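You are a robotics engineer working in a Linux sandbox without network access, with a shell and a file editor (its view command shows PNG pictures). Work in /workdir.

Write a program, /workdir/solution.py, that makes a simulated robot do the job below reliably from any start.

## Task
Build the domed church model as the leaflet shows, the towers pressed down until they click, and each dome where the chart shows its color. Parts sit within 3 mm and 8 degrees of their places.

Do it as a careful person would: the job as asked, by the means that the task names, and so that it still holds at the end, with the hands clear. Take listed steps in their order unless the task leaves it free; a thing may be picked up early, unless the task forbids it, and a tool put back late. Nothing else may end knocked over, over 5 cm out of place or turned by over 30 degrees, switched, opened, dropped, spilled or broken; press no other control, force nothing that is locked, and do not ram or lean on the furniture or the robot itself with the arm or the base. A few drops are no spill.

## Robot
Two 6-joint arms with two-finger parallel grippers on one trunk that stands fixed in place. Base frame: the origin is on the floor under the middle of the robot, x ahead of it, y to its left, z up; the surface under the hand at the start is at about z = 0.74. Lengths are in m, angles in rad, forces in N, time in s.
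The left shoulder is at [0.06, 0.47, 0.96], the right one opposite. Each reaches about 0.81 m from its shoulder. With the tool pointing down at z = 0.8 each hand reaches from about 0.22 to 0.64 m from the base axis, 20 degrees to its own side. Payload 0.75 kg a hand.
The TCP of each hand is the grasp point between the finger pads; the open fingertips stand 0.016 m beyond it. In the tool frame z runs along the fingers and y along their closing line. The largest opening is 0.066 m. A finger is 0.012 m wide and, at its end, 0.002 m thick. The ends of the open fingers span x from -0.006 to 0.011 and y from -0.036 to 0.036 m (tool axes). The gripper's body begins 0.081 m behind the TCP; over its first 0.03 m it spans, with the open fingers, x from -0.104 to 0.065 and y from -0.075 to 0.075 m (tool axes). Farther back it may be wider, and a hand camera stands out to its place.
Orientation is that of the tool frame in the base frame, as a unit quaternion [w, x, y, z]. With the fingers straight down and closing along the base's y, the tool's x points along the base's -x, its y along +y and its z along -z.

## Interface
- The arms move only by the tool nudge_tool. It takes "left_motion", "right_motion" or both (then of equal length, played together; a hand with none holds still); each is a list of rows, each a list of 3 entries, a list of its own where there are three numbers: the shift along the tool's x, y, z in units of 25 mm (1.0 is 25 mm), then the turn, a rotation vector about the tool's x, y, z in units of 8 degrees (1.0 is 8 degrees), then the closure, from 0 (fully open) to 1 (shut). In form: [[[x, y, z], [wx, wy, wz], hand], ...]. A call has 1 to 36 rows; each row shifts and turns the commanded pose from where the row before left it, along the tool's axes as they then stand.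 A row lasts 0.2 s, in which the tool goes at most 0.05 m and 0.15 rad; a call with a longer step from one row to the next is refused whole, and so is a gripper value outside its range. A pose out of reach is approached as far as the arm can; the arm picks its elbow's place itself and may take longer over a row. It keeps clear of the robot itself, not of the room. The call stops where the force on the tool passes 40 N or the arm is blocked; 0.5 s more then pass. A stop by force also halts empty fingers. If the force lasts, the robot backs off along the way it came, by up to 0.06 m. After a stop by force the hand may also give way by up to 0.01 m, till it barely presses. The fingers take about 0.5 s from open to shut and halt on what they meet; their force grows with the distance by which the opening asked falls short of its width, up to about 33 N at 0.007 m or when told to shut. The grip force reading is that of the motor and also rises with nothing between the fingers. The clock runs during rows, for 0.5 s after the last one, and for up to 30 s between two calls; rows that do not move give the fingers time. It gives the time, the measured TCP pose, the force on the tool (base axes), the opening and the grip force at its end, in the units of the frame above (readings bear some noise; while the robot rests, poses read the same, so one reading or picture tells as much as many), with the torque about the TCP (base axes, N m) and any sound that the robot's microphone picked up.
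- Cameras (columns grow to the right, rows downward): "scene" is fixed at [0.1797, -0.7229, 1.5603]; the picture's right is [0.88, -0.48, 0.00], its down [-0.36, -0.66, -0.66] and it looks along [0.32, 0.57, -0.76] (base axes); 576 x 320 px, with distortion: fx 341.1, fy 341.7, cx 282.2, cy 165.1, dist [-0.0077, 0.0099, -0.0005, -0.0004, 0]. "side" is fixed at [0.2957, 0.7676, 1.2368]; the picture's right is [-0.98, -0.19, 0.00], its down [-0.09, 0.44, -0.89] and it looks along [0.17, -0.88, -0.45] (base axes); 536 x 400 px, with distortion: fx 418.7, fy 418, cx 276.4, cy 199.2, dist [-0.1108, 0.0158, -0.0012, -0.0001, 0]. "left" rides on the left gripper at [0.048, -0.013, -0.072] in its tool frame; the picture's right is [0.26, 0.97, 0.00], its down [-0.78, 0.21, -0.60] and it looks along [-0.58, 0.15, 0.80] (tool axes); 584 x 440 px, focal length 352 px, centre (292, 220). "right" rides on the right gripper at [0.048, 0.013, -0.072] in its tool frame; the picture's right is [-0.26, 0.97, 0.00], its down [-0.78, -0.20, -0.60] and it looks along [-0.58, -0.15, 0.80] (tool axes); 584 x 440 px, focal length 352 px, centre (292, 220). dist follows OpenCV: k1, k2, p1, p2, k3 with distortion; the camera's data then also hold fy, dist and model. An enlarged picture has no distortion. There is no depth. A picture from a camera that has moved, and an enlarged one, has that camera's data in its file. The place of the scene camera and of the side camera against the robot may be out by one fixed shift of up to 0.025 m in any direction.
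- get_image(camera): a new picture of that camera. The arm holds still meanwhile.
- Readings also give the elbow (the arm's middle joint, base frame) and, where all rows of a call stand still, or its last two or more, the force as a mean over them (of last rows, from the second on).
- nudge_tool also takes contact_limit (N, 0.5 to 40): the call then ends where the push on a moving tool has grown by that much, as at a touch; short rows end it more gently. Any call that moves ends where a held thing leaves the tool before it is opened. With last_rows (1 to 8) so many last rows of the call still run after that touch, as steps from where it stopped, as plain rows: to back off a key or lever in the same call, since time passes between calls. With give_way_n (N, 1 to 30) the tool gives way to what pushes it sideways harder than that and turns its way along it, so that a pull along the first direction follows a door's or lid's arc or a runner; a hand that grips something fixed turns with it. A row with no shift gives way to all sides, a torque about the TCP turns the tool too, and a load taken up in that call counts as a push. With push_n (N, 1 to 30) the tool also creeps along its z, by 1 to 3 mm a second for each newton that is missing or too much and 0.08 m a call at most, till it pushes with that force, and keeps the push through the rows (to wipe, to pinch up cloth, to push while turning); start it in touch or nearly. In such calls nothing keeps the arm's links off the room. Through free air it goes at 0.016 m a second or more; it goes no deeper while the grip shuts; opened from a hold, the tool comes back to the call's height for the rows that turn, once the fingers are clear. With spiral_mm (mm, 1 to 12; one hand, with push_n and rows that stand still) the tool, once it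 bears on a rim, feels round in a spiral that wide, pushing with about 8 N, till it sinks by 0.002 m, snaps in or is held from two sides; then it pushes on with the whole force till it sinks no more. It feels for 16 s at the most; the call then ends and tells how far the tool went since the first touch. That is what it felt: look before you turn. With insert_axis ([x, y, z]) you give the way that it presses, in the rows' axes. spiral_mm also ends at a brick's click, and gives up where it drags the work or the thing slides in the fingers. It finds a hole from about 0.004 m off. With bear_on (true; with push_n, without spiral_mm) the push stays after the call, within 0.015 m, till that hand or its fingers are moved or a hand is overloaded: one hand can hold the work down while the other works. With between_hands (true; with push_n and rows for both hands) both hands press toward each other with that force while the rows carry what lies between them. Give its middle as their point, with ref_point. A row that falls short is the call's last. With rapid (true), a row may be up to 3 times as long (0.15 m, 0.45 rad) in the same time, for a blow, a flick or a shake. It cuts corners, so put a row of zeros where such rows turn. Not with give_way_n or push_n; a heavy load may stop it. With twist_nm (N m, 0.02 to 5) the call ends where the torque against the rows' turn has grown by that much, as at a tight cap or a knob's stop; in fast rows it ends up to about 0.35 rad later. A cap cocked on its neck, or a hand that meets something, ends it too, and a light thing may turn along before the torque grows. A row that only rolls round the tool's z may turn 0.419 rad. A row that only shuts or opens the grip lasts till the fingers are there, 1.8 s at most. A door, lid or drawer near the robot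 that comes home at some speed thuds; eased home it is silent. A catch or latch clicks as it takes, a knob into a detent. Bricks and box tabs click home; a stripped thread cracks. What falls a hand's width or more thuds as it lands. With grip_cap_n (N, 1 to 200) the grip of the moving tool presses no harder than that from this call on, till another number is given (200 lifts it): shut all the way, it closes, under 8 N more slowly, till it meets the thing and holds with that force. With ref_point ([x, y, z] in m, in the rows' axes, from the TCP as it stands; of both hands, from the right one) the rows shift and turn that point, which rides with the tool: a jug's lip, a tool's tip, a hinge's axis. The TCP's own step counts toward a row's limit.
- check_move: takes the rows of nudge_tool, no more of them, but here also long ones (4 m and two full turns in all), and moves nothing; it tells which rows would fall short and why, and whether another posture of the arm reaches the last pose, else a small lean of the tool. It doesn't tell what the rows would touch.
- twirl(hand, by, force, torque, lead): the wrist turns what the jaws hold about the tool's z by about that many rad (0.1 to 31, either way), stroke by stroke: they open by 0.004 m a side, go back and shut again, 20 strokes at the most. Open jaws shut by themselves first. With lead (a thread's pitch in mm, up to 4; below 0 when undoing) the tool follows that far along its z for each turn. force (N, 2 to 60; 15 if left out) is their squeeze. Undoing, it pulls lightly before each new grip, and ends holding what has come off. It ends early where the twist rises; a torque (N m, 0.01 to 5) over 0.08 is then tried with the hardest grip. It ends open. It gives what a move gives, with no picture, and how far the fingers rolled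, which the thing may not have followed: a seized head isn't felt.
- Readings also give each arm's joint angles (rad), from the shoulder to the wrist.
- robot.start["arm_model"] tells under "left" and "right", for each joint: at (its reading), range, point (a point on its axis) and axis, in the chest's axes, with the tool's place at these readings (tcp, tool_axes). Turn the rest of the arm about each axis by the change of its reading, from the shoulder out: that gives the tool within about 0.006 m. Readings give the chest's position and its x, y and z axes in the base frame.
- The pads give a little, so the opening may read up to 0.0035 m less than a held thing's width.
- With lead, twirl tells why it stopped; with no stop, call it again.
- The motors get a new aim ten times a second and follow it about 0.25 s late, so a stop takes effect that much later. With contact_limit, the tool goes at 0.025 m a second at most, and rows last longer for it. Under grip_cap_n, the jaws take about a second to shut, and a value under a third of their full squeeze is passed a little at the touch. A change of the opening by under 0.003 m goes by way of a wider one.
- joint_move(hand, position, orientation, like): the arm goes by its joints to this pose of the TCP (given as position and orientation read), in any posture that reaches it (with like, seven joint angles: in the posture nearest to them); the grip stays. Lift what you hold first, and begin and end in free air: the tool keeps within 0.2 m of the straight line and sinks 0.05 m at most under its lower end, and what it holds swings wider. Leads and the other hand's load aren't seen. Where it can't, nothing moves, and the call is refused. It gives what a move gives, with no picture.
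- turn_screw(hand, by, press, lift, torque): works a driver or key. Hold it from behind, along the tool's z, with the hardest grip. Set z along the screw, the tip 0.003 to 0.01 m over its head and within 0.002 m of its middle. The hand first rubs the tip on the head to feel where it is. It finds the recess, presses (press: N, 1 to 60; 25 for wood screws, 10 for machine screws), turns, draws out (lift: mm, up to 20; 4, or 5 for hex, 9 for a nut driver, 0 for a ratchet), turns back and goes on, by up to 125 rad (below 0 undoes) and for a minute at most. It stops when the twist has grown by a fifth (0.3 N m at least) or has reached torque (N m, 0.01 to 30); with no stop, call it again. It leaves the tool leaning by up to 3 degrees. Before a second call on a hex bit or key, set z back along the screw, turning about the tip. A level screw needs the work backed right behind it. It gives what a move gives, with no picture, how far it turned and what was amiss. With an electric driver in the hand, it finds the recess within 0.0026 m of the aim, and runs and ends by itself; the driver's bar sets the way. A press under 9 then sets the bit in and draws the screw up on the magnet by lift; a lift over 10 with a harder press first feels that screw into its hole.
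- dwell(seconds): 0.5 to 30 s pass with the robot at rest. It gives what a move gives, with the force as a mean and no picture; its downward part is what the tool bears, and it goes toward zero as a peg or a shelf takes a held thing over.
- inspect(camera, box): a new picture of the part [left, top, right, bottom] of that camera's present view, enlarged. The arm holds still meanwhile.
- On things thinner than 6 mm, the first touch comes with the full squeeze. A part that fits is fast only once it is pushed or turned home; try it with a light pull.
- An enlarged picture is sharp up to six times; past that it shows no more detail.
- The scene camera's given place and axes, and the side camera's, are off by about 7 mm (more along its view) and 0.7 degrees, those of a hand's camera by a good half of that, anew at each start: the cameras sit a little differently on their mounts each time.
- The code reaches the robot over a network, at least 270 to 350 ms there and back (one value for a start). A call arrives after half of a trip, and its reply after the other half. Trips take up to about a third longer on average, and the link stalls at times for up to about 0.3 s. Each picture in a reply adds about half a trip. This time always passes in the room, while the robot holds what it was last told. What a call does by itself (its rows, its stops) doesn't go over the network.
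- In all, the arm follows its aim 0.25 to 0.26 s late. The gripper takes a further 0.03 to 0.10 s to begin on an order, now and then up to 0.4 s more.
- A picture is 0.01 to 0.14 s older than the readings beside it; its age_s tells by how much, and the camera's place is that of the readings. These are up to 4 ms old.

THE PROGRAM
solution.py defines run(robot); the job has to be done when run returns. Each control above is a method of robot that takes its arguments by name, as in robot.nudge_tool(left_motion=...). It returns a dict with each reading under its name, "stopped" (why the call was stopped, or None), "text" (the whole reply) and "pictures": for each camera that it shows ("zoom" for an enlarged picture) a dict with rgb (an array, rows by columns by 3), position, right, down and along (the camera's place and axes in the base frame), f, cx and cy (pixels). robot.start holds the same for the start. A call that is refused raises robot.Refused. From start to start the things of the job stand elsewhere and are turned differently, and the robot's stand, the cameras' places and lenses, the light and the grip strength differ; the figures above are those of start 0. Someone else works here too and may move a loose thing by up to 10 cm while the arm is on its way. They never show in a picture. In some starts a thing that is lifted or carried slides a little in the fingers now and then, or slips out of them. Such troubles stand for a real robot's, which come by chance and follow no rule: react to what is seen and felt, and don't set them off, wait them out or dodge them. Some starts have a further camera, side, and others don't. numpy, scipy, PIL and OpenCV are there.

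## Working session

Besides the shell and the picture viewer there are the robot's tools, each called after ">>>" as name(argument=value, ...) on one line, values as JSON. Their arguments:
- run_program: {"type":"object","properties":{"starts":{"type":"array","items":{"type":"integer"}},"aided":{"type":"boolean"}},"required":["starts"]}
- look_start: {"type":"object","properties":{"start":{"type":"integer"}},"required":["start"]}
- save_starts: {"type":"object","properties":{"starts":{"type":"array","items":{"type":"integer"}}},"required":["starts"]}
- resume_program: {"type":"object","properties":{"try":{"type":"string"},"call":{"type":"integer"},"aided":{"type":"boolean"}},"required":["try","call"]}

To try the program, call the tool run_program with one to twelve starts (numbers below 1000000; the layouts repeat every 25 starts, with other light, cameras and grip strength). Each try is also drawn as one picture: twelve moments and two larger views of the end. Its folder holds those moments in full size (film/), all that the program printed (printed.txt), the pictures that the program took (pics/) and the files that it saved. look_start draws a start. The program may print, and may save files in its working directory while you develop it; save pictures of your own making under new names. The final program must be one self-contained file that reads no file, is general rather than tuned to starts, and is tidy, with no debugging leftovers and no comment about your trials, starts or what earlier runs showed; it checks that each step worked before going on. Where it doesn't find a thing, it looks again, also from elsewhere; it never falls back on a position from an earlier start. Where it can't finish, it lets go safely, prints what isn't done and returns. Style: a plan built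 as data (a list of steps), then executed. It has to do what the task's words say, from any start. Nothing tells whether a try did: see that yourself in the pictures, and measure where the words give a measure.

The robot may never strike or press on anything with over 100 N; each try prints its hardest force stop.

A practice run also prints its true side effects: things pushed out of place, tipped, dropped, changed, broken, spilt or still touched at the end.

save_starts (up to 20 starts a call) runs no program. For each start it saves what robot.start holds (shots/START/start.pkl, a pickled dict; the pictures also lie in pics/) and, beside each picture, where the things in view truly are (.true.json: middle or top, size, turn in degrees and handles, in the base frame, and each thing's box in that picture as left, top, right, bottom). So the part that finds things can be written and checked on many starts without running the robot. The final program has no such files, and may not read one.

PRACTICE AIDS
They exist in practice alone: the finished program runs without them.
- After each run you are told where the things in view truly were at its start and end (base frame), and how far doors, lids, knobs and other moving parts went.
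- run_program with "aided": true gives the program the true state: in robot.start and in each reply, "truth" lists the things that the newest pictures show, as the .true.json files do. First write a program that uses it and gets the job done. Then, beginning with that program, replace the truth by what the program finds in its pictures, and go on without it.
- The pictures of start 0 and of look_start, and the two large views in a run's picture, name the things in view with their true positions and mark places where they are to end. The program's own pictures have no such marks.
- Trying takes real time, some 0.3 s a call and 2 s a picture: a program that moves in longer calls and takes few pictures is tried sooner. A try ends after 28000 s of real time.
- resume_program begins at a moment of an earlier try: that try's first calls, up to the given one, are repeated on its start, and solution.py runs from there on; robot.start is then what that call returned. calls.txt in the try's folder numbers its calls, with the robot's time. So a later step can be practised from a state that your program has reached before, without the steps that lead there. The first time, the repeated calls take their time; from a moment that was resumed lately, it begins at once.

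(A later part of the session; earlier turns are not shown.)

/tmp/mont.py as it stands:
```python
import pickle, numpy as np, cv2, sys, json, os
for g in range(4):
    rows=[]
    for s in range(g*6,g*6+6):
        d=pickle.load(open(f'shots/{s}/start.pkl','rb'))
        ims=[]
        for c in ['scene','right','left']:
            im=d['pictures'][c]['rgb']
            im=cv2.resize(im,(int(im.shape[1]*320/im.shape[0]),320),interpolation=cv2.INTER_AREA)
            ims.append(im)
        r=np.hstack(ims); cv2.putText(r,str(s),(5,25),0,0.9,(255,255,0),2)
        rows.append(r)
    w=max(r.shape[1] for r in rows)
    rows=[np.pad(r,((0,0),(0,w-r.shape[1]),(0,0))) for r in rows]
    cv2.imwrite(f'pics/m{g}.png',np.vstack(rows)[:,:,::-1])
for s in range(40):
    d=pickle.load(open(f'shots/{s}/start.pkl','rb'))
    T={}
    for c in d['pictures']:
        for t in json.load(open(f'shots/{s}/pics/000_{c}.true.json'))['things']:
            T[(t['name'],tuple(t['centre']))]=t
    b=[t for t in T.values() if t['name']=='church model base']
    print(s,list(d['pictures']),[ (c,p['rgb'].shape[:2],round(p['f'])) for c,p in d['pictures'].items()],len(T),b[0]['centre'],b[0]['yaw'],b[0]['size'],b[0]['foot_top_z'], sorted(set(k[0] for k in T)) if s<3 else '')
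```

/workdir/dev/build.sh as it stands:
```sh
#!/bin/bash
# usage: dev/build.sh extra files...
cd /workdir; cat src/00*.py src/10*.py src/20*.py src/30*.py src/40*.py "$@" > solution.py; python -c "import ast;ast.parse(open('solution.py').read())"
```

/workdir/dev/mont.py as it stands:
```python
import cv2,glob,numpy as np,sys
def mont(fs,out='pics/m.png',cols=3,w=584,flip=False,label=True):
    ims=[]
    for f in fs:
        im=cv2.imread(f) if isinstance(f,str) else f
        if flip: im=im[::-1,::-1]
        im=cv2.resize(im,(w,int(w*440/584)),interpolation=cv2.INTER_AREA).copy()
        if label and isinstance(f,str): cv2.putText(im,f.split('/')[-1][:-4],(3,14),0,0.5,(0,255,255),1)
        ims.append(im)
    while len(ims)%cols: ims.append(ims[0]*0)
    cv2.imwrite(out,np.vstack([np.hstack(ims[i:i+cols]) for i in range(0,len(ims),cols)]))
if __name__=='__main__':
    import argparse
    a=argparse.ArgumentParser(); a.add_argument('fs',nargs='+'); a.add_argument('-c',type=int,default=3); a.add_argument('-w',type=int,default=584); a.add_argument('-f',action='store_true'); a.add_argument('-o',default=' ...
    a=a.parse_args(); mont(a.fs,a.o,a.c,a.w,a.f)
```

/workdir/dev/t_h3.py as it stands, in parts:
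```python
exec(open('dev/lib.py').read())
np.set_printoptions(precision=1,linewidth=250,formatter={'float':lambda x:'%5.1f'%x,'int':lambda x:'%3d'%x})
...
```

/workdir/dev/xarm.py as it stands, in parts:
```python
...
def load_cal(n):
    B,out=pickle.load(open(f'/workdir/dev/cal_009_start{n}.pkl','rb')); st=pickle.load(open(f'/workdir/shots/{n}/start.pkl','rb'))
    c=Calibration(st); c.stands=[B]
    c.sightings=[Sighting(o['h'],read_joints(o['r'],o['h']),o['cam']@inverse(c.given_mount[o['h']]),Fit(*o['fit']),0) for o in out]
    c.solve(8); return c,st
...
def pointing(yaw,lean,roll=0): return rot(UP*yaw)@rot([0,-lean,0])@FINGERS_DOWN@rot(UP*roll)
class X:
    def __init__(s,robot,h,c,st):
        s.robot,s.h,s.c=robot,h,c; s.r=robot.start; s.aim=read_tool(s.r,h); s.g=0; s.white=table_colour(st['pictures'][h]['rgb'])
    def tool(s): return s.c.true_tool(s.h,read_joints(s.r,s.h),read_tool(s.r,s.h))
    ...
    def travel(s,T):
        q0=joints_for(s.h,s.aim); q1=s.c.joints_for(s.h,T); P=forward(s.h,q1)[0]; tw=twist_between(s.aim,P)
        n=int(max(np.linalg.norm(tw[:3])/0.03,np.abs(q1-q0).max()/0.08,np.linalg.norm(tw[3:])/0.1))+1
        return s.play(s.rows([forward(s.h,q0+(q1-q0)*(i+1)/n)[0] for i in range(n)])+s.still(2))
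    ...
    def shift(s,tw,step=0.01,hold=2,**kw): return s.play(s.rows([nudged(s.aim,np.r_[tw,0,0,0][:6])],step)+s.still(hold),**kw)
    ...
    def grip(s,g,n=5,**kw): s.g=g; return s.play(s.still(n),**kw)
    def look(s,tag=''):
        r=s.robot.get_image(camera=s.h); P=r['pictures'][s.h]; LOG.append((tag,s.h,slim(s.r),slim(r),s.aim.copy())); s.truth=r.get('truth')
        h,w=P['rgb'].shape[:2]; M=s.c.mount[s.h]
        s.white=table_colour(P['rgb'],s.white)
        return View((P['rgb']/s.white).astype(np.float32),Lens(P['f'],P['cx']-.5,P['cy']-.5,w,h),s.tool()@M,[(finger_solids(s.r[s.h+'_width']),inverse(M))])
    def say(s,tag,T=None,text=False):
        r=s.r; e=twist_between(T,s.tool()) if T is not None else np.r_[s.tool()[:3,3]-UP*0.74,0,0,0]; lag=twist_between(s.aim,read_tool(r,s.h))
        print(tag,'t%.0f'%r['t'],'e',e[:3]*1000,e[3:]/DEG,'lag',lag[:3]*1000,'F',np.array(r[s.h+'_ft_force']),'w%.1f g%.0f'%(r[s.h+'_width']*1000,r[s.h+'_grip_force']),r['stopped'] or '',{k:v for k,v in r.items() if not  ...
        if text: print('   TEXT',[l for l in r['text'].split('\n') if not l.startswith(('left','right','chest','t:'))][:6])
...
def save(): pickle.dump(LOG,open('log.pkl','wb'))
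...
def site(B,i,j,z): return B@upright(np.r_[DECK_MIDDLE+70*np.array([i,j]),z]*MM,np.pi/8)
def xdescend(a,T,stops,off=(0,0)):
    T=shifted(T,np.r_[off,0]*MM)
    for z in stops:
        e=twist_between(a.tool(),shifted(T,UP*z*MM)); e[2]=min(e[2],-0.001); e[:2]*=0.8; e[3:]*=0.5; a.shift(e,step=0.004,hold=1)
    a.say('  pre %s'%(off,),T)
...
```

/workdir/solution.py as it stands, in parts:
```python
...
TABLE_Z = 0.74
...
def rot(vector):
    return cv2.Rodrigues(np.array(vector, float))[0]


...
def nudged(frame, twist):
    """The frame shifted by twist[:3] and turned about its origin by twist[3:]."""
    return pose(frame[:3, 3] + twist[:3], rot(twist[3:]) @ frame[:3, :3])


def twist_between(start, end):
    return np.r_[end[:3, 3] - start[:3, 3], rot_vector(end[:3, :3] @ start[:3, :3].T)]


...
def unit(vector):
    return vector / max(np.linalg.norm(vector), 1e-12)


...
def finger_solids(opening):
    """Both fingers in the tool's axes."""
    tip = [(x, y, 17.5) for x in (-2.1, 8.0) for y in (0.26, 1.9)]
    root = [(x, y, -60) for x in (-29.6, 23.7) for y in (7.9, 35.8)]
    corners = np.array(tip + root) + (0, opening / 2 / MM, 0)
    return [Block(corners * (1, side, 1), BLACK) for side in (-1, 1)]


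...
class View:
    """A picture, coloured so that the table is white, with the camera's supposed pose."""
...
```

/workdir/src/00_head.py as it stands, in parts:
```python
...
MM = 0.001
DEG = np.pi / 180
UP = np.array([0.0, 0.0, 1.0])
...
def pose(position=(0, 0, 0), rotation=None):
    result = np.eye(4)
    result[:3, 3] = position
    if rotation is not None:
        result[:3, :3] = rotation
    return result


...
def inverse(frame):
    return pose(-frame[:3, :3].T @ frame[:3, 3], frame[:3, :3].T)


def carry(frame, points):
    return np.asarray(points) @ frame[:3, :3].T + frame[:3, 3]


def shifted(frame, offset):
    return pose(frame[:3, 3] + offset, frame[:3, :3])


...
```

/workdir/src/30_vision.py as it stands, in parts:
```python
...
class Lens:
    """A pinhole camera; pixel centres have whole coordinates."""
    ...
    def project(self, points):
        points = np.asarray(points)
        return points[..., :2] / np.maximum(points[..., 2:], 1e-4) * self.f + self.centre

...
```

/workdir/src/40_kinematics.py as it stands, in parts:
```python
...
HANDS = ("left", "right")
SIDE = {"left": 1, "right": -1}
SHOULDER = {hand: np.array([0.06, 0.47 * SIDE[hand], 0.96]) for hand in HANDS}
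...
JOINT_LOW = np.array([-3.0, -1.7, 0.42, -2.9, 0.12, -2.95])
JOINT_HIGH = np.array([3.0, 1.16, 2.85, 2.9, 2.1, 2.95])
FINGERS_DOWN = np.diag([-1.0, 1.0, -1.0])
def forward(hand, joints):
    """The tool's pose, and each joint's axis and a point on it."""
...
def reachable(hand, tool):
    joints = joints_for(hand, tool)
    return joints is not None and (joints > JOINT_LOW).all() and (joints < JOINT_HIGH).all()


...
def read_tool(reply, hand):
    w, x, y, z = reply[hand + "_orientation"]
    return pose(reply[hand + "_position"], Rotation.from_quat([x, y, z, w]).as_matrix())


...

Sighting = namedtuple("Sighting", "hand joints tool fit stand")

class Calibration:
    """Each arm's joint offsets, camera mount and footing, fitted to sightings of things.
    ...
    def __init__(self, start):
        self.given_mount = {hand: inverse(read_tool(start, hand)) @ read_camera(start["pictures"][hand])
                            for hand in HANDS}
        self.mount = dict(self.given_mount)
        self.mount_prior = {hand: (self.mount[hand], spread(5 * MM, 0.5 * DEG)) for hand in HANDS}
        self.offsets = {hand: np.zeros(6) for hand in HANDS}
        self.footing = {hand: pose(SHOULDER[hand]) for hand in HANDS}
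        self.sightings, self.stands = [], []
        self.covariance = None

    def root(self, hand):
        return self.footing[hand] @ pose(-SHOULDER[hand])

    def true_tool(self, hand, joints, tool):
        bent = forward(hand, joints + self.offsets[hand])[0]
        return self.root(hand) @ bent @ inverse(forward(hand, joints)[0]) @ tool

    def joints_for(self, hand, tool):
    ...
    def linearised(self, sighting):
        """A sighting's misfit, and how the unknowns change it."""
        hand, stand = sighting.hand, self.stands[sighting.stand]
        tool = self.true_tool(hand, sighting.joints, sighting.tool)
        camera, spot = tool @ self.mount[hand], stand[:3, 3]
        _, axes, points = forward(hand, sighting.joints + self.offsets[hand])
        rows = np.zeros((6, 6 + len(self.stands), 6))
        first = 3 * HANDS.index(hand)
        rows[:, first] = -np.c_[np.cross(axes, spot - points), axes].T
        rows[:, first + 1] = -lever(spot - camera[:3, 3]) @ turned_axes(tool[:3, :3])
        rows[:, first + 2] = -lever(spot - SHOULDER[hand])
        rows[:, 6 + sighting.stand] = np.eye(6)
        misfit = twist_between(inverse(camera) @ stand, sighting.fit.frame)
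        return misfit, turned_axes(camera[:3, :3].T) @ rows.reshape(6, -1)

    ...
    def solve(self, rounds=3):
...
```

>>> run_program(starts=[0], aided=true)

```text
start 0: the program crashed; ended at 144 s after 67 calls; force stops 0; side effects: none; picture: runs/016_start0/film.png
truly, at the start (base frame, m): church model base middle [0.461, -0.094, 0.763], turned -90.0 degrees; small dome middle [0.286, -0.046, 0.766], turned 122.0 degrees; small dome middle [0.639, 0.203, 0.766], turned 116.0 degrees; small dome middle [0.554, -0.365, 0.766], turned 155.0 degrees; small dome middle [0.295, -0.129, 0.766], turned 76.0 degrees; large dome middle [0.438, 0.321, 0.77], turned 10.0 degrees; large dome middle [0.645, -0.097, 0.77], turned 43.0 degrees; large dome middle [0.292, 0.085, 0.77], turned 83.0 degrees; large dome middle [0.429, -0.267, 0.77], turned 4.0 degrees; tent spire middle [0.331, -0.312, 0.773], turned -91.0 degrees; top dome middle [0.639, -0.266, 0.763], turned -56.0 degrees; model tree middle [0.37, 0.168, 0.762], turned 149.0 degrees; short tower middle [0.454, 0.15, 0.767], turned 17.0 degrees; short tower middle [0.27, -0.225, 0.767], turned 158.0 degrees; short tower middle [0.31, 0.008, 0.767], turned -88.0 degrees; short tower middle [0.509, -0.27, 0.767], turned 141.0 degrees
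truly, at the end (base frame, m): church model base middle [0.46, -0.095, 0.763], turned -90.0 degrees; small dome middle [0.286, -0.046, 0.766], turned 122.0 degrees; small dome middle [0.639, 0.203, 0.766], turned 116.0 degrees; small dome middle [0.538, -0.042, 0.846], turned -173.0 degrees; small dome middle [0.295, -0.129, 0.766], turned 76.0 degrees; large dome middle [0.438, 0.321, 0.77], turned 10.0 degrees; large dome middle [0.645, -0.097, 0.77], turned 43.0 degrees; large dome middle [0.292, 0.085, 0.77], turned 83.0 degrees; large dome middle [0.429, -0.267, 0.77], turned 4.0 degrees; tent spire middle [0.331, -0.312, 0.773], turned -91.0 degrees; top dome middle [0.639, -0.266, 0.763], turned -56.0 degrees; model tree middle [0.37, 0.168, 0.762], turned 149.0 degrees; short tower middle [0.454, 0.15, 0.767], turned 17.0 degrees; short tower middle [0.399, -0.183, 0.803], turned 135.0 degrees; short tower middle [0.31, 0.008, 0.767], turned -88.0 degrees; short tower middle [0.538, -0.042, 0.802], turned 136.0 degrees
nd d [-0.2 -0.1 -0.6  0.5 -1.3  0.3] score 0.43 sd [0.2 0.3 0.4 0.7 1.2 0.6]
  base seen 0.46 [-1.3 -0.2 -1.  -0.1  0.1 -0.1]
  pre (0, -3) t118 e [-1.2  1.9  3. ] [-0.  -0.2  0.4] lag [ -5.2   1.1 -24.8] F [2.6 3.5 0.1] w26.7 g33  {'heard': 'snap'}
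  spiral t136 e [-2.4 -1.2  2. ] [ 1.1 -2.  -2.4] lag [ -6.8   1.3 -25.3] F [9.2 4.2 6.8] w26.7 g33  {'the right tool went since the first touch': [-0.0018, -0.0005, -0.0007]}
     632, -0.2812, 1.0923] / right joints allow a turn about the tool's z of: [2.967, -2.967] / the right tool went since the first touch: [-0.0018, -0.0005, -0.0007] / chest position: [-0.0001, 0.0, 0.9599] / chest axes: [[1.0, 0.0, 0.0], [0.0, 1.0, 0.0], [0.0, 0.0, 1.0]]
  in inhand d [-0.3 -0.2 -0.1 -0.2 -0.8 -1. ] score 0.44 sd [0.2 0.3 0.4 0.7 1.2 0.6]
  relaxed t139 e [-3.4 -2.2  2.4] [ 0.7 -1.7 -2.3] lag [ -7.7   0.3 -33. ] F [ 7.   2.1 -2.5] w26.7 g32  
  open t141 e [-12.7   1.5   1.5] [ 0.  -0.8 -1.5] lag [-17.    3.9 -34.1] F [-1.6 -3.2  0.5] w45.3 g0  
  up t143 e [519.1 -33.1 221.3] [0. 0. 0.] lag [-22.4  12.7 -31.7] F [-1.3 -1.9 -0.2] w45.0 g0  
Traceback (most recent call last):
  File "solution.py", line 753, in run
    xdescend(a,T,[peg+12,peg+7,peg+3],off); xspiral(a,T); v,hold=inhand(a,KINDS[k],hold,'in'); xrel(a,k,T)
                                                                                               ~~~~^^^^^^^
  File "solution.py", line 741, in xrel
    a.shift(UP*0.008,step=0.004); a.say('  relaxed',T); a.grip(1-(KINDS[kind].grip_width+16)/66); a.say('  open',T); a.shift(UP*0.11,step=0.02); a.say('  up'); xsync(a); a.look('after '+kind)
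                                                                                                                                                                ~~~~~^^^
  File "solution.py", line 739, in xsync
    a.r=a.robot.joint_move(hand=a.h,position=P[:3,3].tolist(),orientation=[q[3],q[0],q[1],q[2]]); a.aim=P; a.say('  sync')
        ~~~~~~~~~~~~~~~~~~^^^^^^^^^^^^^^^^^^^^^^^^^^^^^^^^^^^^^^^^^^^^^^^^^^^^^^^^^^^^^^^^^^^^^^
Refused: it found no way there; nothing moved
```

```bash
cd /workdir && head -42 runs/016_start0/printed.txt | cut -c1-420
```

```text
short tower [ 502.5 -271.9  740.7] 163 0.58
  at t18 e [-1.1  0.5 -0.5] [-0.  -0.2  0.3] lag [-1.5  4.9  2.6] F [-0.8  1.   1.4] w49.1 g0  
  lifted t23 e [ -5.    0.6 132.8] [-0.4  1.6  1.1] lag [ -4.3   2.1 -14.5] F [-0.1  0.2 -2.1] w27.7 g33  
  lifted short tower inhand d [-2.7  1.8  0.7  0.7 -4.  -1. ] score 0.32 sd [0.2 0.3 0.4 0.5 0.6 0.4]
  hover short tower inhand d [-0.1 -0.  -0.4  0.1 -0.7  0. ] score 0.32 sd [0.2 0.2 0.4 0.5 0.6 0.4]
  base seen 0.53 [-1.7 -0.1 -0.4 -0.2  0.   0.1]
  pre (2.5, 0) t35 e [ 0.4  0.3 14.3] [-0.   0.1 -0. ] lag [-3.1  0.5 -0.9] F [-3.7 -4.2 -0.1] w27.7 g33  
  spiral t40 e [5.  1.5 4.1] [ 0.7 -1.8 -0. ] lag [ -1.5   2.2 -10.8] F [-1.7 -2.6  2.6] w27.7 g32 stopped in row 3 (right hand): it sank and bears again, or is held from two sides; the commanded pose is now the measured one {'the right tool went since the first touch': [0.0018, 0.0008, -0.007], 'stopped in row 3 (right hand)': 'it sank and bears again, or is held from two sides; the commanded pose is now the measure
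     [0.0018, 0.0008, -0.007] / chest position: [-0.0002, 0.0, 0.9599] / chest axes: [[1.0, 0.0, 0.0001], [0.0, 1.0, 0.0], [-0.0001, 0.0, 1.0]] / stopped in row 3 (right hand): it sank and bears again, or is held from two sides; the commanded pose is now the measured one
  in inhand d [ 3.1 -0.1 -3.   0.6  8.1  0.4] score 0.34 sd [0.2 0.3 0.5 0.7 0.7 0.4]
  relaxed t42 e [4.9 1.4 4.7] [ 0.7 -1.8 -0. ] lag [ -1.6   2.1 -18.3] F [ 2.8  2.6 -3.8] w27.7 g33  
  open t44 e [ 3.6 -0.2  4.6] [ 0.2 -1.3 -0.2] lag [ -2.8   0.4 -18.4] F [ 0.1 -1.4  0.4] w44.5 g0  
  up t47 e [537.3 -45.2 171.9] [0. 0. 0.] lag [ -3.5  -0.9 -28. ] F [ 0.6  1.  -2.7] w44.5 g0  
  sync t48 e [535.5 -46.8 181.8] [0. 0. 0.] lag [ -1.6  -1.8 -10.2] F [-4.1 -4.  -0.3] w44.5 g0  
      church model base [0.461, -0.094, 0.763] -90.0 0 [0.74, 0.786]
      short tower [0.539, -0.041, 0.803] 136.0 0 [0.775, 0.83]
short tower [ 264.  -223.9  740.6] -180 0.61
  at t60 e [-0.8 -0.5 -0.3] [ 0.2 -0.   0.1] lag [-0.9 -0.7 -1.2] F [0.  0.4 1.3] w49.3 g0  
  lifted t65 e [ -4.1  -0.5 138.4] [-0.8  1.8  1. ] lag [ -1.9  -3.1 -12.8] F [-0.4  0.7 -2.3] w27.6 g33  
  lifted short tower inhand d [-0.3  0.9 -0.7  0.2 -1.6 -0.9] score 0.38 sd [0.2 0.2 0.4 0.3 0.5 0.4]
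  hover short tower inhand d [-0.   0.1 -0.  -0.  -0.1 -0.2] score 0.37 sd [0.2 0.2 0.4 0.4 0.5 0.4]
  base seen 0.39 [-1.1  0.1  0.3 -0.1 -0.1  0. ]
  pre (-2, 2) t75 e [ 0.2  1.3 15.9] [ 0.1 -0.1  0.2] lag [-1.4 -2.3 -3.4] F [0.6 0.4 0.9] w27.6 g33  
  spiral t83 e [-0.4 -0.   1.1] [ 0.5 -0.9 -0.2] lag [ -0.1  -5.3 -18. ] F [-1.3 -1.8  4.1] w27.6 g33 stopped in row 3 (right hand): it sank and bears again, or is held from two sides; the commanded pose is now the measured one {'the right tool went since the first touch': [0.0004, -0.0041, -0.0119], 'heard': 'snap', 'stopped in row 3 (right hand)': 'it sank and bears again, or is held from two sides; the commanded p
     41, -0.0119] / chest position: [-0.0002, 0.0, 0.9599] / chest axes: [[1.0, 0.0, 0.0001], [0.0, 1.0, 0.0], [-0.0001, 0.0, 1.0]] / heard: snap / stopped in row 3 (right hand): it sank and bears again, or is held from two sides; the commanded pose is now the measured one
  in inhand d [-0.  -0.  -0.2  0.1 -0.3 -0. ] score 0.36 sd [0.2 0.3 0.4 0.4 0.5 0.4]
  relaxed t86 e [-0.9 -0.6  2.6] [ 0.2 -0.8 -0.2] lag [ -0.6  -5.9 -24.6] F [ 3.3  2.7 -4. ] w27.6 g32  {'heard': 'pop'}
  open t88 e [-2.5 -0.9  3.1] [ 0.3 -0.2 -0.1] lag [ -2.2  -6.3 -24.2] F [ 1.3  2.9 -0.7] w44.5 g0  
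  up t90 e [ 393.4 -185.1  175.2] [0. 0. 0.] lag [ -3.9  -8.5 -28.4] F [ 1.   0.2 -1.3] w44.5 g0  
  sync t91 e [ 390.5 -187.5  182.6] [0. 0. 0.] lag [ -2.7  -2.7 -12.9] F [-0.9 -0.5 -1.4] w44.5 g0  
      church model base [0.461, -0.095, 0.763] -90.0 0 [0.74, 0.786]
      short tower [0.4, -0.183, 0.803] 135.0 0 [0.775, 0.83]
      short tower [0.539, -0.041, 0.803] 136.0 0 [0.775, 0.83]
purple dome [ 548.2 -367.4  739.7] -172 0.43
  at t101 e [-1.4 -1.1  0.4] [ 0.   0.1 -0.1] lag [-2.5 -1.9 -4.6] F [-0.7  0.8  1.7] w49.1 g0  
  lifted t106 e [ -5.9   0.9 134.7] [0.2 2.1 0.6] lag [ -6.4  -3.1 -20.6] F [-0.2 -0.1 -2.7] w26.7 g33  
  lifted purple dome inhand d [ 0.2  0.6 -1.   0.1 -1.9 -0.6] score 0.56 sd [0.1 0.2 0.4 0.6 0.9 0.5]
  hover purple dome inhand d [-0.2 -0.1 -0.6  0.5 -1.3  0.3] score 0.43 sd [0.2 0.3 0.4 0.7 1.2 0.6]
  base seen 0.46 [-1.3 -0.2 -1.  -0.1  0.1 -0.1]
  pre (0, -3) t118 e [-1.2  1.9  3. ] [-0.  -0.2  0.4] lag [ -5.2   1.1 -24.8] F [2.6 3.5 0.1] w26.7 g33  {'heard': 'snap'}
  spiral t136 e [-2.4 -1.2  2. ] [ 1.1 -2.  -2.4] lag [ -6.8   1.3 -25.3] F [9.2 4.2 6.8] w26.7 g33  {'the right tool went since the first touch': [-0.0018, -0.0005, -0.0007]}
     632, -0.2812, 1.0923] / right joints allow a turn about the tool's z of: [2.967, -2.967] / the right tool went since the first touch: [-0.0018, -0.0005, -0.0007] / chest position: [-0.0001, 0.0, 0.9599] / chest axes: [[1.0, 0.0, 0.0], [0.0, 1.0, 0.0], [0.0, 0.0, 1.0]]
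```

```bash
cd /workdir && cat > dev/x6.py <<'EOF'
def run(robot):
    c,st=load_cal(5); A={h:X(robot,h,c,st) for h in HANDS}; B=c.stands[0]
    for h in HANDS: A[h].travel(pose([0.3,0.5*SIDE[h],1.05],pointing(0,0)))
    a=A['right']; l=A['left']; out=[]
    try:
        l.travel(pose([0.36,0.17,1.07],pointing(-80*DEG,55*DEG,0)))
        for roll,g in ((0,0),(90,0.5),(180,0.5),(-90,0)):
            a.g=g; a.travel(pose([0.4,-0.12,1.0],pointing(0,0,roll*DEG*0.999 if roll<180 else 2.0))); l.r=a.r
            v=l.look('grip'); out.append((v.frame,a.tool(),a.r['right_width']))
        a.travel(pose([0.45,-0.12,0.92],pointing(0.7,0.7))); l.r=a.r; v=l.look('grip'); out.append((v.frame,a.tool(),a.r['right_width']))
        l.travel(pose([0.3,0.5,1.05],pointing(0,0)))
        pickle.dump(out,open('grip.pkl','wb'))
        S=site(B,0,0,40); az=np.arctan2(S[1,3]+0.47,S[0,3]-0.06); T=pose(S[:3,3],pointing(az,25*DEG))@pose([-0.003,0,-0.014])
        a.g=0.4; a.travel(shifted(T,UP*0.07)); xdescend(a,T,[40,20,10,3,1]); a.look('peg'); a.grip(1); a.say('gripped',T)
        for i in range(7):
            a.shift(np.array([-0.004,0.009,0]),step=0.004); a.say('drag',T)
        a.grip(0.4); a.say('open',T); a.shift(UP*0.08); a.look('end')
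    finally: save()
EOF
dev/build.sh dev/xarm.py dev/x6.py
```

```text
(no output)
```

>>> run_program(starts=[5], aided=true)

```text
start 5: the program ran to its end; ended at 83 s after 33 calls; force stops 0; side effects: none; picture: runs/017_start5/film.png
truly, at the start (base frame, m): church model base middle [0.53, 0.005, 0.763], turned -90.0 degrees; small dome middle [0.655, -0.361, 0.766], turned -74.0 degrees; small dome middle [0.314, 0.141, 0.766], turned 130.0 degrees; small dome middle [0.494, -0.334, 0.766], turned 87.0 degrees; small dome middle [0.619, 0.224, 0.766], turned -112.0 degrees; large dome middle [0.349, 0.073, 0.77], turned -154.0 degrees; large dome middle [0.403, -0.232, 0.77], turned -123.0 degrees; large dome middle [0.517, 0.194, 0.77], turned -114.0 degrees; large dome middle [0.335, -0.282, 0.77], turned 107.0 degrees; tent spire middle [0.628, -0.293, 0.773], turned -116.0 degrees; top dome middle [0.562, -0.42, 0.763], turned 49.0 degrees; model tree middle [0.441, 0.222, 0.762], turned -86.0 degrees; short tower middle [0.343, 0.345, 0.767], turned 15.0 degrees; short tower middle [0.355, -0.065, 0.767], turned 103.0 degrees; short tower middle [0.319, -0.006, 0.767], turned 100.0 degrees; short tower middle [0.321, -0.35, 0.767], turned -173.0 degrees
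truly, at the end (base frame, m): church model base middle [0.536, 0.029, 0.763], turned -90.0 degrees; small dome middle [0.655, -0.361, 0.766], turned -74.0 degrees; small dome middle [0.314, 0.141, 0.766], turned 130.0 degrees; small dome middle [0.494, -0.334, 0.766], turned 87.0 degrees; small dome middle [0.619, 0.224, 0.766], turned -112.0 degrees; large dome middle [0.349, 0.073, 0.77], turned -154.0 degrees; large dome middle [0.403, -0.232, 0.77], turned -123.0 degrees; large dome middle [0.517, 0.194, 0.77], turned -114.0 degrees; large dome middle [0.335, -0.282, 0.77], turned 107.0 degrees; tent spire middle [0.628, -0.293, 0.773], turned -116.0 degrees; top dome middle [0.562, -0.42, 0.763], turned 49.0 degrees; model tree middle [0.441, 0.222, 0.762], turned -86.0 degrees; short tower middle [0.343, 0.345, 0.767], turned 15.0 degrees; short tower middle [0.355, -0.065, 0.767], turned 103.0 degrees; short tower middle [0.319, -0.006, 0.767], turned 100.0 degrees; short tower middle [0.321, -0.35, 0.767], turned -173.0 degrees
  pre (0, 0) t62 e [ 0.3  1.3 -1. ] [-0.2  0.4  0.1] lag [-1.2 -0.2  0.7] F [-3.9 -4.4  0.9] w40.0 g0  
gripped t65 e [ 0.8  1.8 -0.8] [-0.1  0.2  0.1] lag [-0.7  0.3  0.9] F [-1.8 -1.6  4.9] w17.7 g33  
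drag t66 e [ 0.7  2.2 -0.8] [-0.7  0.6 -0.2] lag [ 3.2 -8.3  0.9] F [-12.5 -13.8   6.9] w17.7 g33  
drag t68 e [ 1.6  3.2 -0.9] [-0.9  0.7 -1.2] lag [  8.1 -16.3   0.7] F [-14.  -18.    9.5] w17.6 g33  
drag t70 e [ 3.8  6.7 -0.8] [-1.1  0.4 -1.6] lag [ 14.3 -21.7   0.9] F [-12.  -17.    7.7] w17.7 g33  
drag t72 e [ 5.9 10.9 -0.6] [-1.   0.2 -2.2] lag [ 20.4 -26.5   1. ] F [-10.9 -16.7   7.4] w17.7 g34  
drag t74 e [ 7.8 15.6 -0.6] [-1.1  0.2 -2.9] lag [ 26.3 -30.8   1. ] F [-10.9 -18.2   7.8] w17.6 g33  
drag t76 e [ 9.4 20.8 -0.5] [-1.1  0.  -3.6] lag [ 31.9 -34.6   1.1] F [ -8.9 -17.4   6.6] w17.6 g33  
drag t78 e [ 9.9 22.9 -0.5] [-1.2 -0.1 -4.3] lag [ 36.4 -41.4   1.1] F [ -6.2 -17.9   6.5] w17.6 g33  
open t80 e [ 1.3 35.8  0.1] [-0.6 -0.9 -2.8] lag [ 27.9 -28.5   1.7] F [ 0.3 -7.7  1.9] w40.5 g3
```

```bash
cd /workdir && python dev/mont.py -c 3 -w 584 -f $(ls runs/017_start5/pics/0*_left.png | tail -5) $(ls runs/017_start5/pics/0*_right.png | tail -1)
```

```text
(no output)
```

View /workdir/pics/m.png

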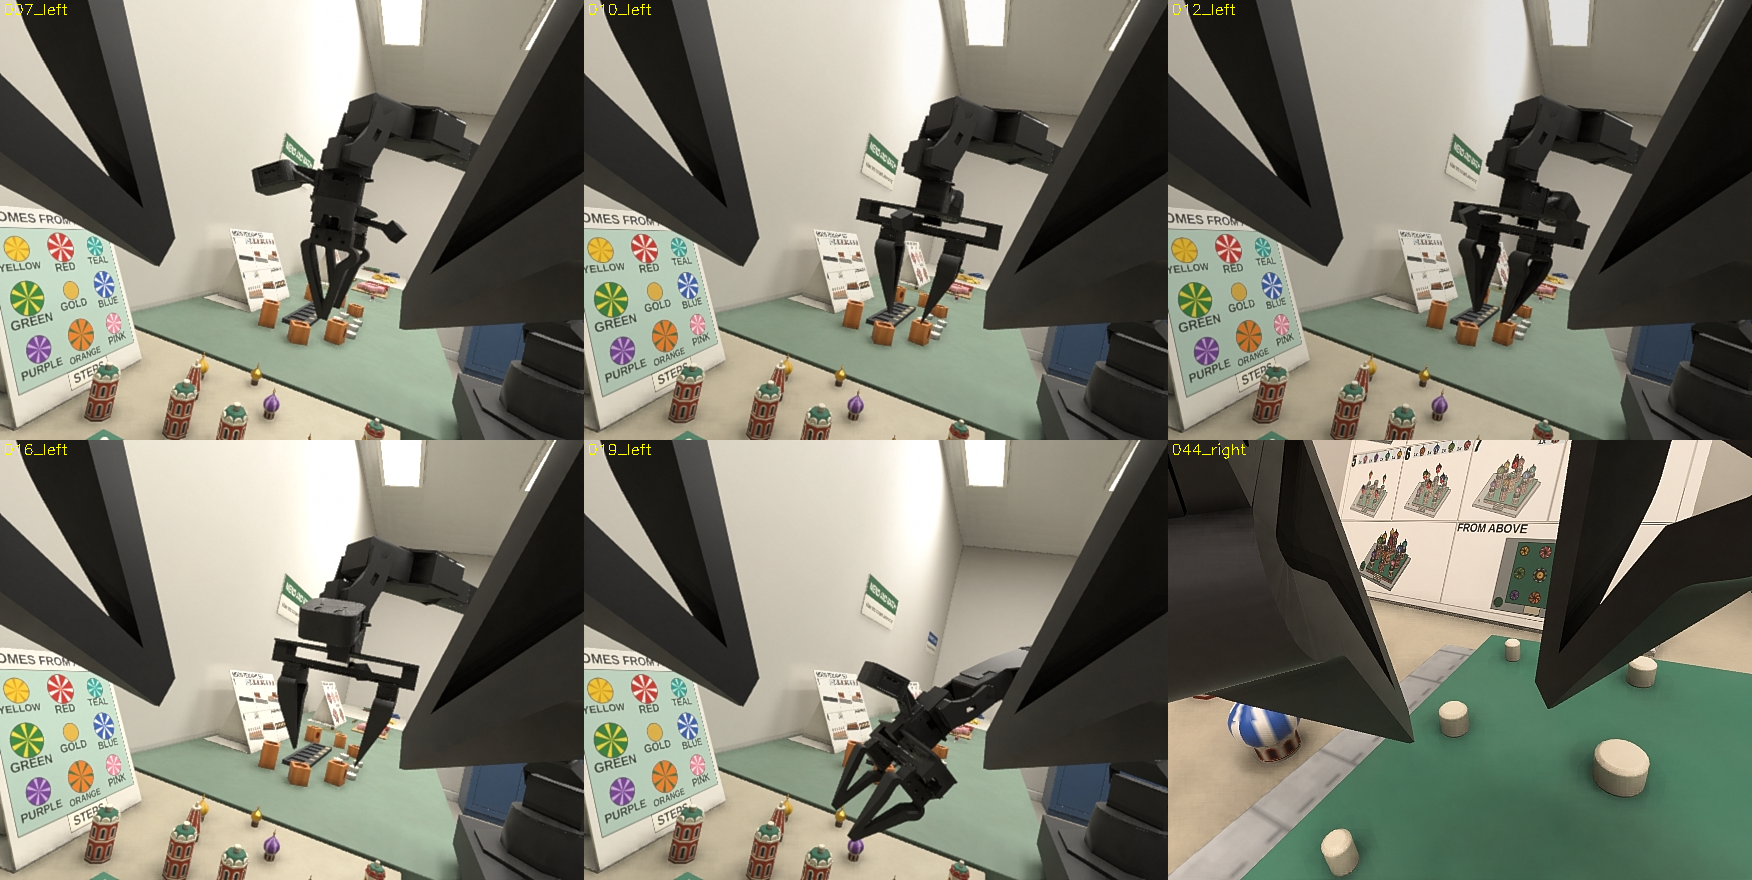

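```bash
cd /workdir && cat > dev/t_g.py <<'EOF'
exec(open('dev/lib.py').read())
L=pickle.load(open('runs/017_start5/log.pkl','rb')); G=pickle.load(open('runs/017_start5/grip.pkl','rb')); ims=[]
for i,ax,off in ((0,0,0),(1,1,0),(3,1,0),(4,0,0)):
    P=L[i][3]['pictures']['left']; cam,T,w=G[i]; lens=Lens(P['f'],P['cx']-.5,P['cy']-.5,584,440); k=2.4
    u,z=np.meshgrid(np.arange(-130*k,130*k)/k,np.arange(-280*k,30*k)/k); pts=np.zeros(u.shape+(3,)); pts[...,ax]=u; pts[...,2]=z
    im=cv2.remap(P['rgb'][:,:,::-1],lens.project(carry(inverse(cam)@T,pts*MM)).astype(np.float32),None,cv2.INTER_CUBIC)
    im=(255*(im/255.)**0.55).astype(np.uint8)
    for g in range(-120,121,20):
        cv2.line(im,(int((g+130)*k),0),(int((g+130)*k),999),(255,255,0) if g else (0,0,255)); cv2.putText(im,str(g),(int((g+130)*k),12),0,0.4,(0,0,255))
    for g in range(-280,21,20):
        cv2.line(im,(0,int((g+280)*k)),(999,int((g+280)*k)),(255,255,0) if g else (0,0,255)); cv2.putText(im,str(g),(0,int((g+280)*k)),0,0.4,(0,0,255))
    ims.append(im); print(inverse(T)@cam[:,3]*1000)
cv2.imwrite('pics/m.png',np.hstack(ims[:3]))
EOF
python dev/t_g.py
```

```text
[  67.968  375.029  -68.279 1000.   ]
[ 370.933  -69.947  -71.645 1000.   ]
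[-370.392   74.114  -73.555 1000.   ]
[-213.982  360.798  -31.619 1000.   ]
```

View /workdir/pics/m.png

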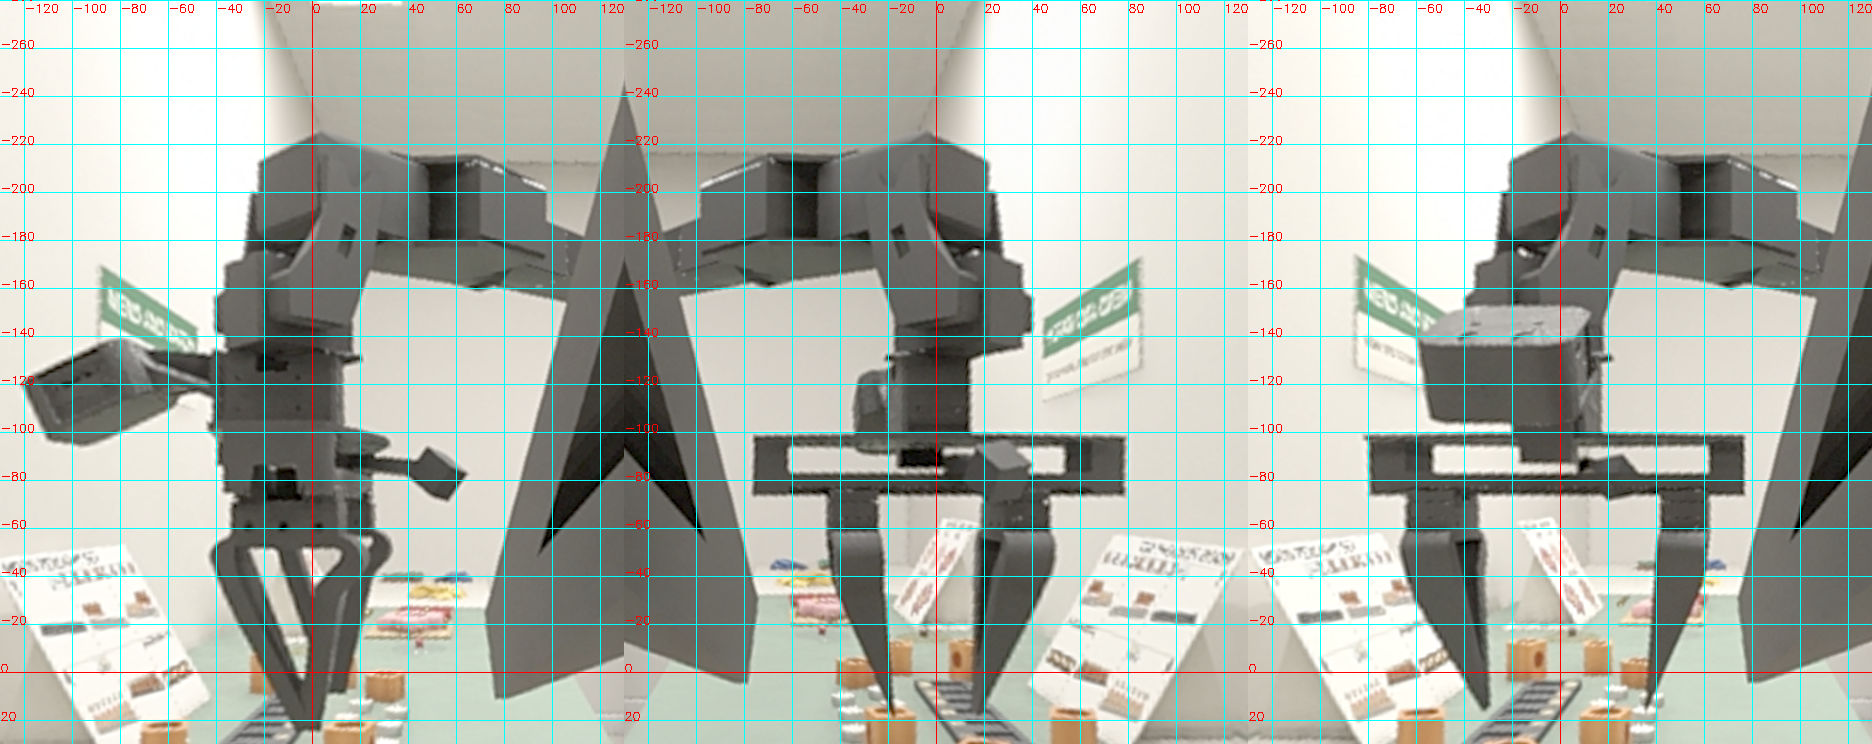

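```bash
cd /workdir && cat > src/50_arm.py <<'EOF'
# ---------------------------------------------------------------------------
# Moving an arm and looking through its camera
# ---------------------------------------------------------------------------

FULL_OPENING = 0.066
SLACK = np.array([2.0, 14.0, 7.0, 4.0, 5.0, 3.0]) * 0.001  # half of each joint's dead band (rad)


class Trouble(Exception):
    """A step has not gone as planned."""


def pointing(heading, lean):
    """The fingers down, then leaning towards the heading; the camera is on the near side."""
    return rot(UP * heading) @ rot([0, -lean, 0]) @ FINGERS_DOWN


def azimuth(hand, point):
    return np.arctan2(*(point - SHOULDER[hand])[1::-1])


def eased(joints, step):
    """Points along a chain of joint vectors, at most `step` apart, slow at both ends."""
    joints = np.array(joints)
    gaps = np.abs(np.diff(joints, axis=0)) * (1, 1, 0.7, 0.4, 0.5, 0.3)
    along = np.r_[0, np.cumsum(np.linalg.norm(gaps, axis=1))]
    count = int(1.5 * along[-1] / step) + 1
    share = np.arange(1, count + 1) / count
    return np.array([np.interp(along[-1] * share ** 2 * (3 - 2 * share), along, angles)
                     for angles in joints.T]).T


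def table_colour(rgb, lens, frame, expected):
    """The commonest light tint where the table should be, near the expected one if given."""
    pixels = np.stack(np.meshgrid(*(np.arange(0, size, 4) for size in lens.size)), -1)
    rays = lens.rays(pixels) @ frame[:3, :3].T
    spots = frame[:3, 3] + rays * (TABLE_Z - frame[2, 3]) / np.minimum(rays[..., 2:], -1e-3)
    colours = rgb[::4, ::4][(np.abs(spots[..., :2] - (0.48, -0.05)) < (0.2, 0.6)).all(-1)] + 1.0
    colours = colours[colours[:, 1] > 85]
    if len(colours) < 600:
        return expected
    tints = np.log(colours[:, ::2] / colours[:, 1:2])
    tint = np.median(tints, 0) if expected is None else np.log(expected[::2] / expected[1])
    for width in (0.06, 0.04, 0.03):
        alike = np.abs(tints - tint).max(1) < width
        if alike.sum() < 300:
            return expected
        tint = np.median(tints[alike], 0)
    return np.median(colours[alike], 0)


class Arm:
    """One arm. Poses are those of the jaws in the room, as far as the calibration knows."""

    def __init__(self, robot, hand, calibration):
        self.robot, self.hand, self.calibration = robot, hand, calibration
        self.reply, self.closure, self.heard = robot.start, 0.0, ""
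        self.white = None
        self.take_aim_from_reading()

    def take_aim_from_reading(self):
        self.aim = read_tool(self.reply, self.hand)
        self.lead = np.array([0, 0.7, 0, 0, 0, 0]) * SLACK

    def joints(self):
        return joints_for(self.hand, read_tool(self.reply, self.hand))

    def tool(self):
        return self.calibration.true_tool(self.hand, self.joints())

    def opening(self):
        return self.reply[self.hand + "_width"]

    def joints_for(self, tool):
        joints = self.calibration.joints_for(self.hand, tool)
        if joints is None:
            raise Trouble("a pose is out of the arm's reach")
        return joints

    def rows_to(self, aim):
        twist = twist_between(self.aim, aim)
        count = int(max(np.linalg.norm(twist[:3]) / 0.048, np.linalg.norm(twist[3:]) / 0.145)) + 1
        for _ in range(count):
            shift, turn = twist.reshape(2, 3) @ self.aim[:3, :3] / count
            yield [(shift / 0.025).tolist(), (turn / (8 * DEG)).tolist(), self.closure]
            self.aim = nudged(self.aim, twist / count)

    def play(self, rows, rest, **options):
        rows = rows + [[[0, 0, 0], [0, 0, 0], self.closure]] * rest
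        for first in range(0, len(rows), 36):
            self.reply = self.robot.nudge_tool(**{self.hand + "_motion": rows[first:first + 36]}, **options)
            self.heard += str(self.reply.get("heard", ""))
            if self.reply["stopped"]:
                self.take_aim_from_reading()
                raise Trouble(self.reply["stopped"])

    def turn_joints(self, steps, rest=1):
        """Turns the joints by these steps, leading each by its dead band."""
        rows, aim = [], joints_for(self.hand, self.aim)
        for step in steps:
            lead = np.clip(self.lead + 4 * step, -SLACK, SLACK)
            aim = np.clip(aim + step + lead - self.lead, JOINT_LOW - 0.06, JOINT_HIGH + 0.03)
            self.lead = lead
            rows += self.rows_to(forward(self.hand, aim)[0])
        self.play(rows, rest)

    def follow(self, path, step=0.07):
        """Goes through a chain of joint vectors."""
        here = self.joints()
        self.turn_joints(np.diff([here, *eased([here, *path], step)], axis=0), rest=2)

    def slide(self, target, step=0.02):
        """Goes straight to the pose."""
        here = self.tool()
        twist = twist_between(here, target)
        count = int(np.linalg.norm(twist[:3]) / 0.01) + 1
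        self.follow([self.joints_for(nudged(here, twist * (k + 1) / count)) for k in range(count)], step)

    def creep(self, target):
        """A short step up or down, which also takes out most of the error sideways."""
        here = self.tool()
        level = shifted(target, UP * (here[2, 3] - target[2, 3]))
        jacobian = self.calibration.jacobian(self.hand, self.joints())
        weight = jacobian.T / np.array([0.3 * MM, 0.3 * MM, 0.6 * MM, 0.5 * DEG, 0.5 * DEG, 0.7 * DEG]) ** 2
        damping = np.diag(np.array([0.03, 0.008, 0.008, 0.015, 0.02, 0.03]) ** -2.0)
        fix = np.linalg.solve(weight @ jacobian + damping, weight @ twist_between(here, level))
        count = int(abs(here[2, 3] - target[2, 3]) / 0.002) + 2
        self.turn_joints([(self.joints_for(target) - self.joints_for(level) + 0.8 * fix) / count] * count)

    def set_opening(self, opening, rest=4):
        self.closure = float(np.clip(1 - opening / FULL_OPENING, 0, 1))
        self.play([], rest)

    def view_of(self, picture):
        height, width = picture["rgb"].shape[:2]
        lens = Lens(picture["f"], picture["cx"] - 0.5, picture["cy"] - 0.5, width, height)
        mount = self.calibration.mount[self.hand]
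        self.white = table_colour(picture["rgb"], lens, self.tool() @ mount, self.white)
        if self.white is None:
            raise Trouble("the table is not in view")
        fingers = finger_solids(self.opening()), inverse(self.calibration.jaw_mount[self.hand])
        view = View((picture["rgb"] / self.white).astype(np.float32), lens, self.tool() @ mount, [fingers])
        view.hand, view.joints = self.hand, self.joints()
        return view

    def look(self):
        return self.view_of(self.robot.get_image(camera=self.hand)["pictures"][self.hand])


EOF
python - <<'EOF'
s=open('/workdir/src/40_kinematics.py').read()
s=s.replace('''    def true_tool(self, hand, joints, tool):
        bent = forward(hand, joints + self.offsets[hand])[0]
        return self.root(hand) @ bent @ inverse(forward(hand, joints)[0]) @ tool
''','''    def true_tool(self, hand, joints):
        return self.root(hand) @ forward(hand, joints + self.offsets[hand])[0]

    def jacobian(self, hand, joints):
        """The tool's twist for each joint's turn."""
        tool, axes, points = forward(hand, joints + self.offsets[hand])
        return np.c_[np.cross(axes, tool[:3, 3] - points), axes].T
''')
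s=s.replace('"hand joints tool fit stand"','"hand joints fit stand"').replace('self.true_tool(hand, sighting.joints, sighting.tool)','self.true_tool(hand, sighting.joints)')
s=s.replace('''        self.mount = dict(self.given_mount)
''','''        self.mount, self.jaw_mount = dict(self.given_mount), dict(self.given_mount)
''')
open('/workdir/src/40_kinematics.py','w').write(s)
EOF
cat > dev/x7.py <<'EOF'
import pickle,time
np.set_printoptions(precision=1,suppress=True,linewidth=220)
SURVEY=[(0.30,0.52,0,-15),(0.52,0.50,0,-12),(0.55,0.42,-110,0),(0.42,0.40,-60,0),(0.48,0.24,0,-5),(0.40,0.18,70,0),(0.30,0.28,0,-15),(0.30,0.05,0,-10)]
BASEV=[(0,0,0.40),(35,10,0.40),(-35,10,0.40),(0,25,0.42),(-70,0,0.36),(70,0,0.36),(20,-10,0.3),(-20,-10,0.3),(0,10,0.27),(0,35,0.40),(-110,0,0.34),(110,0,0.34)]
def run(robot):
    c=Calibration(robot.start); A={h:Arm(robot,h,c) for h in HANDS}; log=[]
    b=[t for t in robot.start['truth'] if 'base' in t['name']][0]; B=np.r_[b['centre'][:2],0.774]
    def shot(a,T,tag):
        a.follow([a.joints_for(T)]); r=robot.get_image(camera=a.hand); P=r['pictures'][a.hand]
        log.append((tag,a.hand,{k:v for k,v in a.reply.items() if k not in('text','truth','pictures')},{**P,'rgb':cv2.imencode('.png',P['rgb'])[1]},twist_between(T,a.tool())))
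    park={h:pose([0.30,0.52*SIDE[h],1.05],pointing(0,-15*DEG)) for h in HANDS}
    A['right'].follow([A['right'].joints_for(park['right'])])
    for h,a in A.items():
        for x,y,hd,lean in SURVEY:
            T=pose([x,y*SIDE[h],1.05],pointing(hd*DEG*SIDE[h],lean*DEG))
            if reachable(h,T): shot(a,T,'survey')
            else: log.append(('skip',h,x,y))
        for hd,lean,dist in sorted(BASEV):
            R=pointing(azimuth(h,B)+hd*DEG,lean*DEG); M=c.mount[h]
            T=pose(B-R@(M[:3,3]+M[:3,:3]@unit(np.array([0,-0.15,1]))*dist),R); T[2,3]=max(T[2,3],0.9)
            if reachable(h,T) and T[0,3]<0.58 and T[0,3]>0.2 and joints_for(h,T)[2]>0.5: shot(a,T,'base %d %d'%(hd,lean))
        a.follow([a.joints_for(park[h])])
    pickle.dump(log,open('log.pkl','wb'))
EOF
cat > dev/build.sh <<'EOF'
#!/bin/bash
# usage: dev/build.sh extra files...
cd /workdir; cat src/*.py "$@" > solution.py; python -c "import ast;ast.parse(open('solution.py').read())"
EOF
dev/build.sh dev/x7.py; python - <<'EOF'
exec(open('/workdir/solution.py').read())
for x,y,hd,lean in SURVEY: print(joints_for('left',pose([x,y,1.05],pointing(hd*DEG,lean*DEG))))
EOF
```

```text
[ 0.2 -0.2  1.9  0.   1.8  0.2]
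[0.1 0.6 0.8 0.  2.  0.1]
[-0.1  0.5  0.9  0.   1.8  1.8]
[-0.2  0.   1.6  0.   1.5  0.9]
[-0.5  0.5  0.9 -0.   1.8 -0.5]
[-0.7  0.3  1.2  0.   1.6 -1.9]
[-0.6 -0.   1.7 -0.1  1.7 -0.6]
[-1.   0.6  0.8 -0.2  1.9 -1. ]
```

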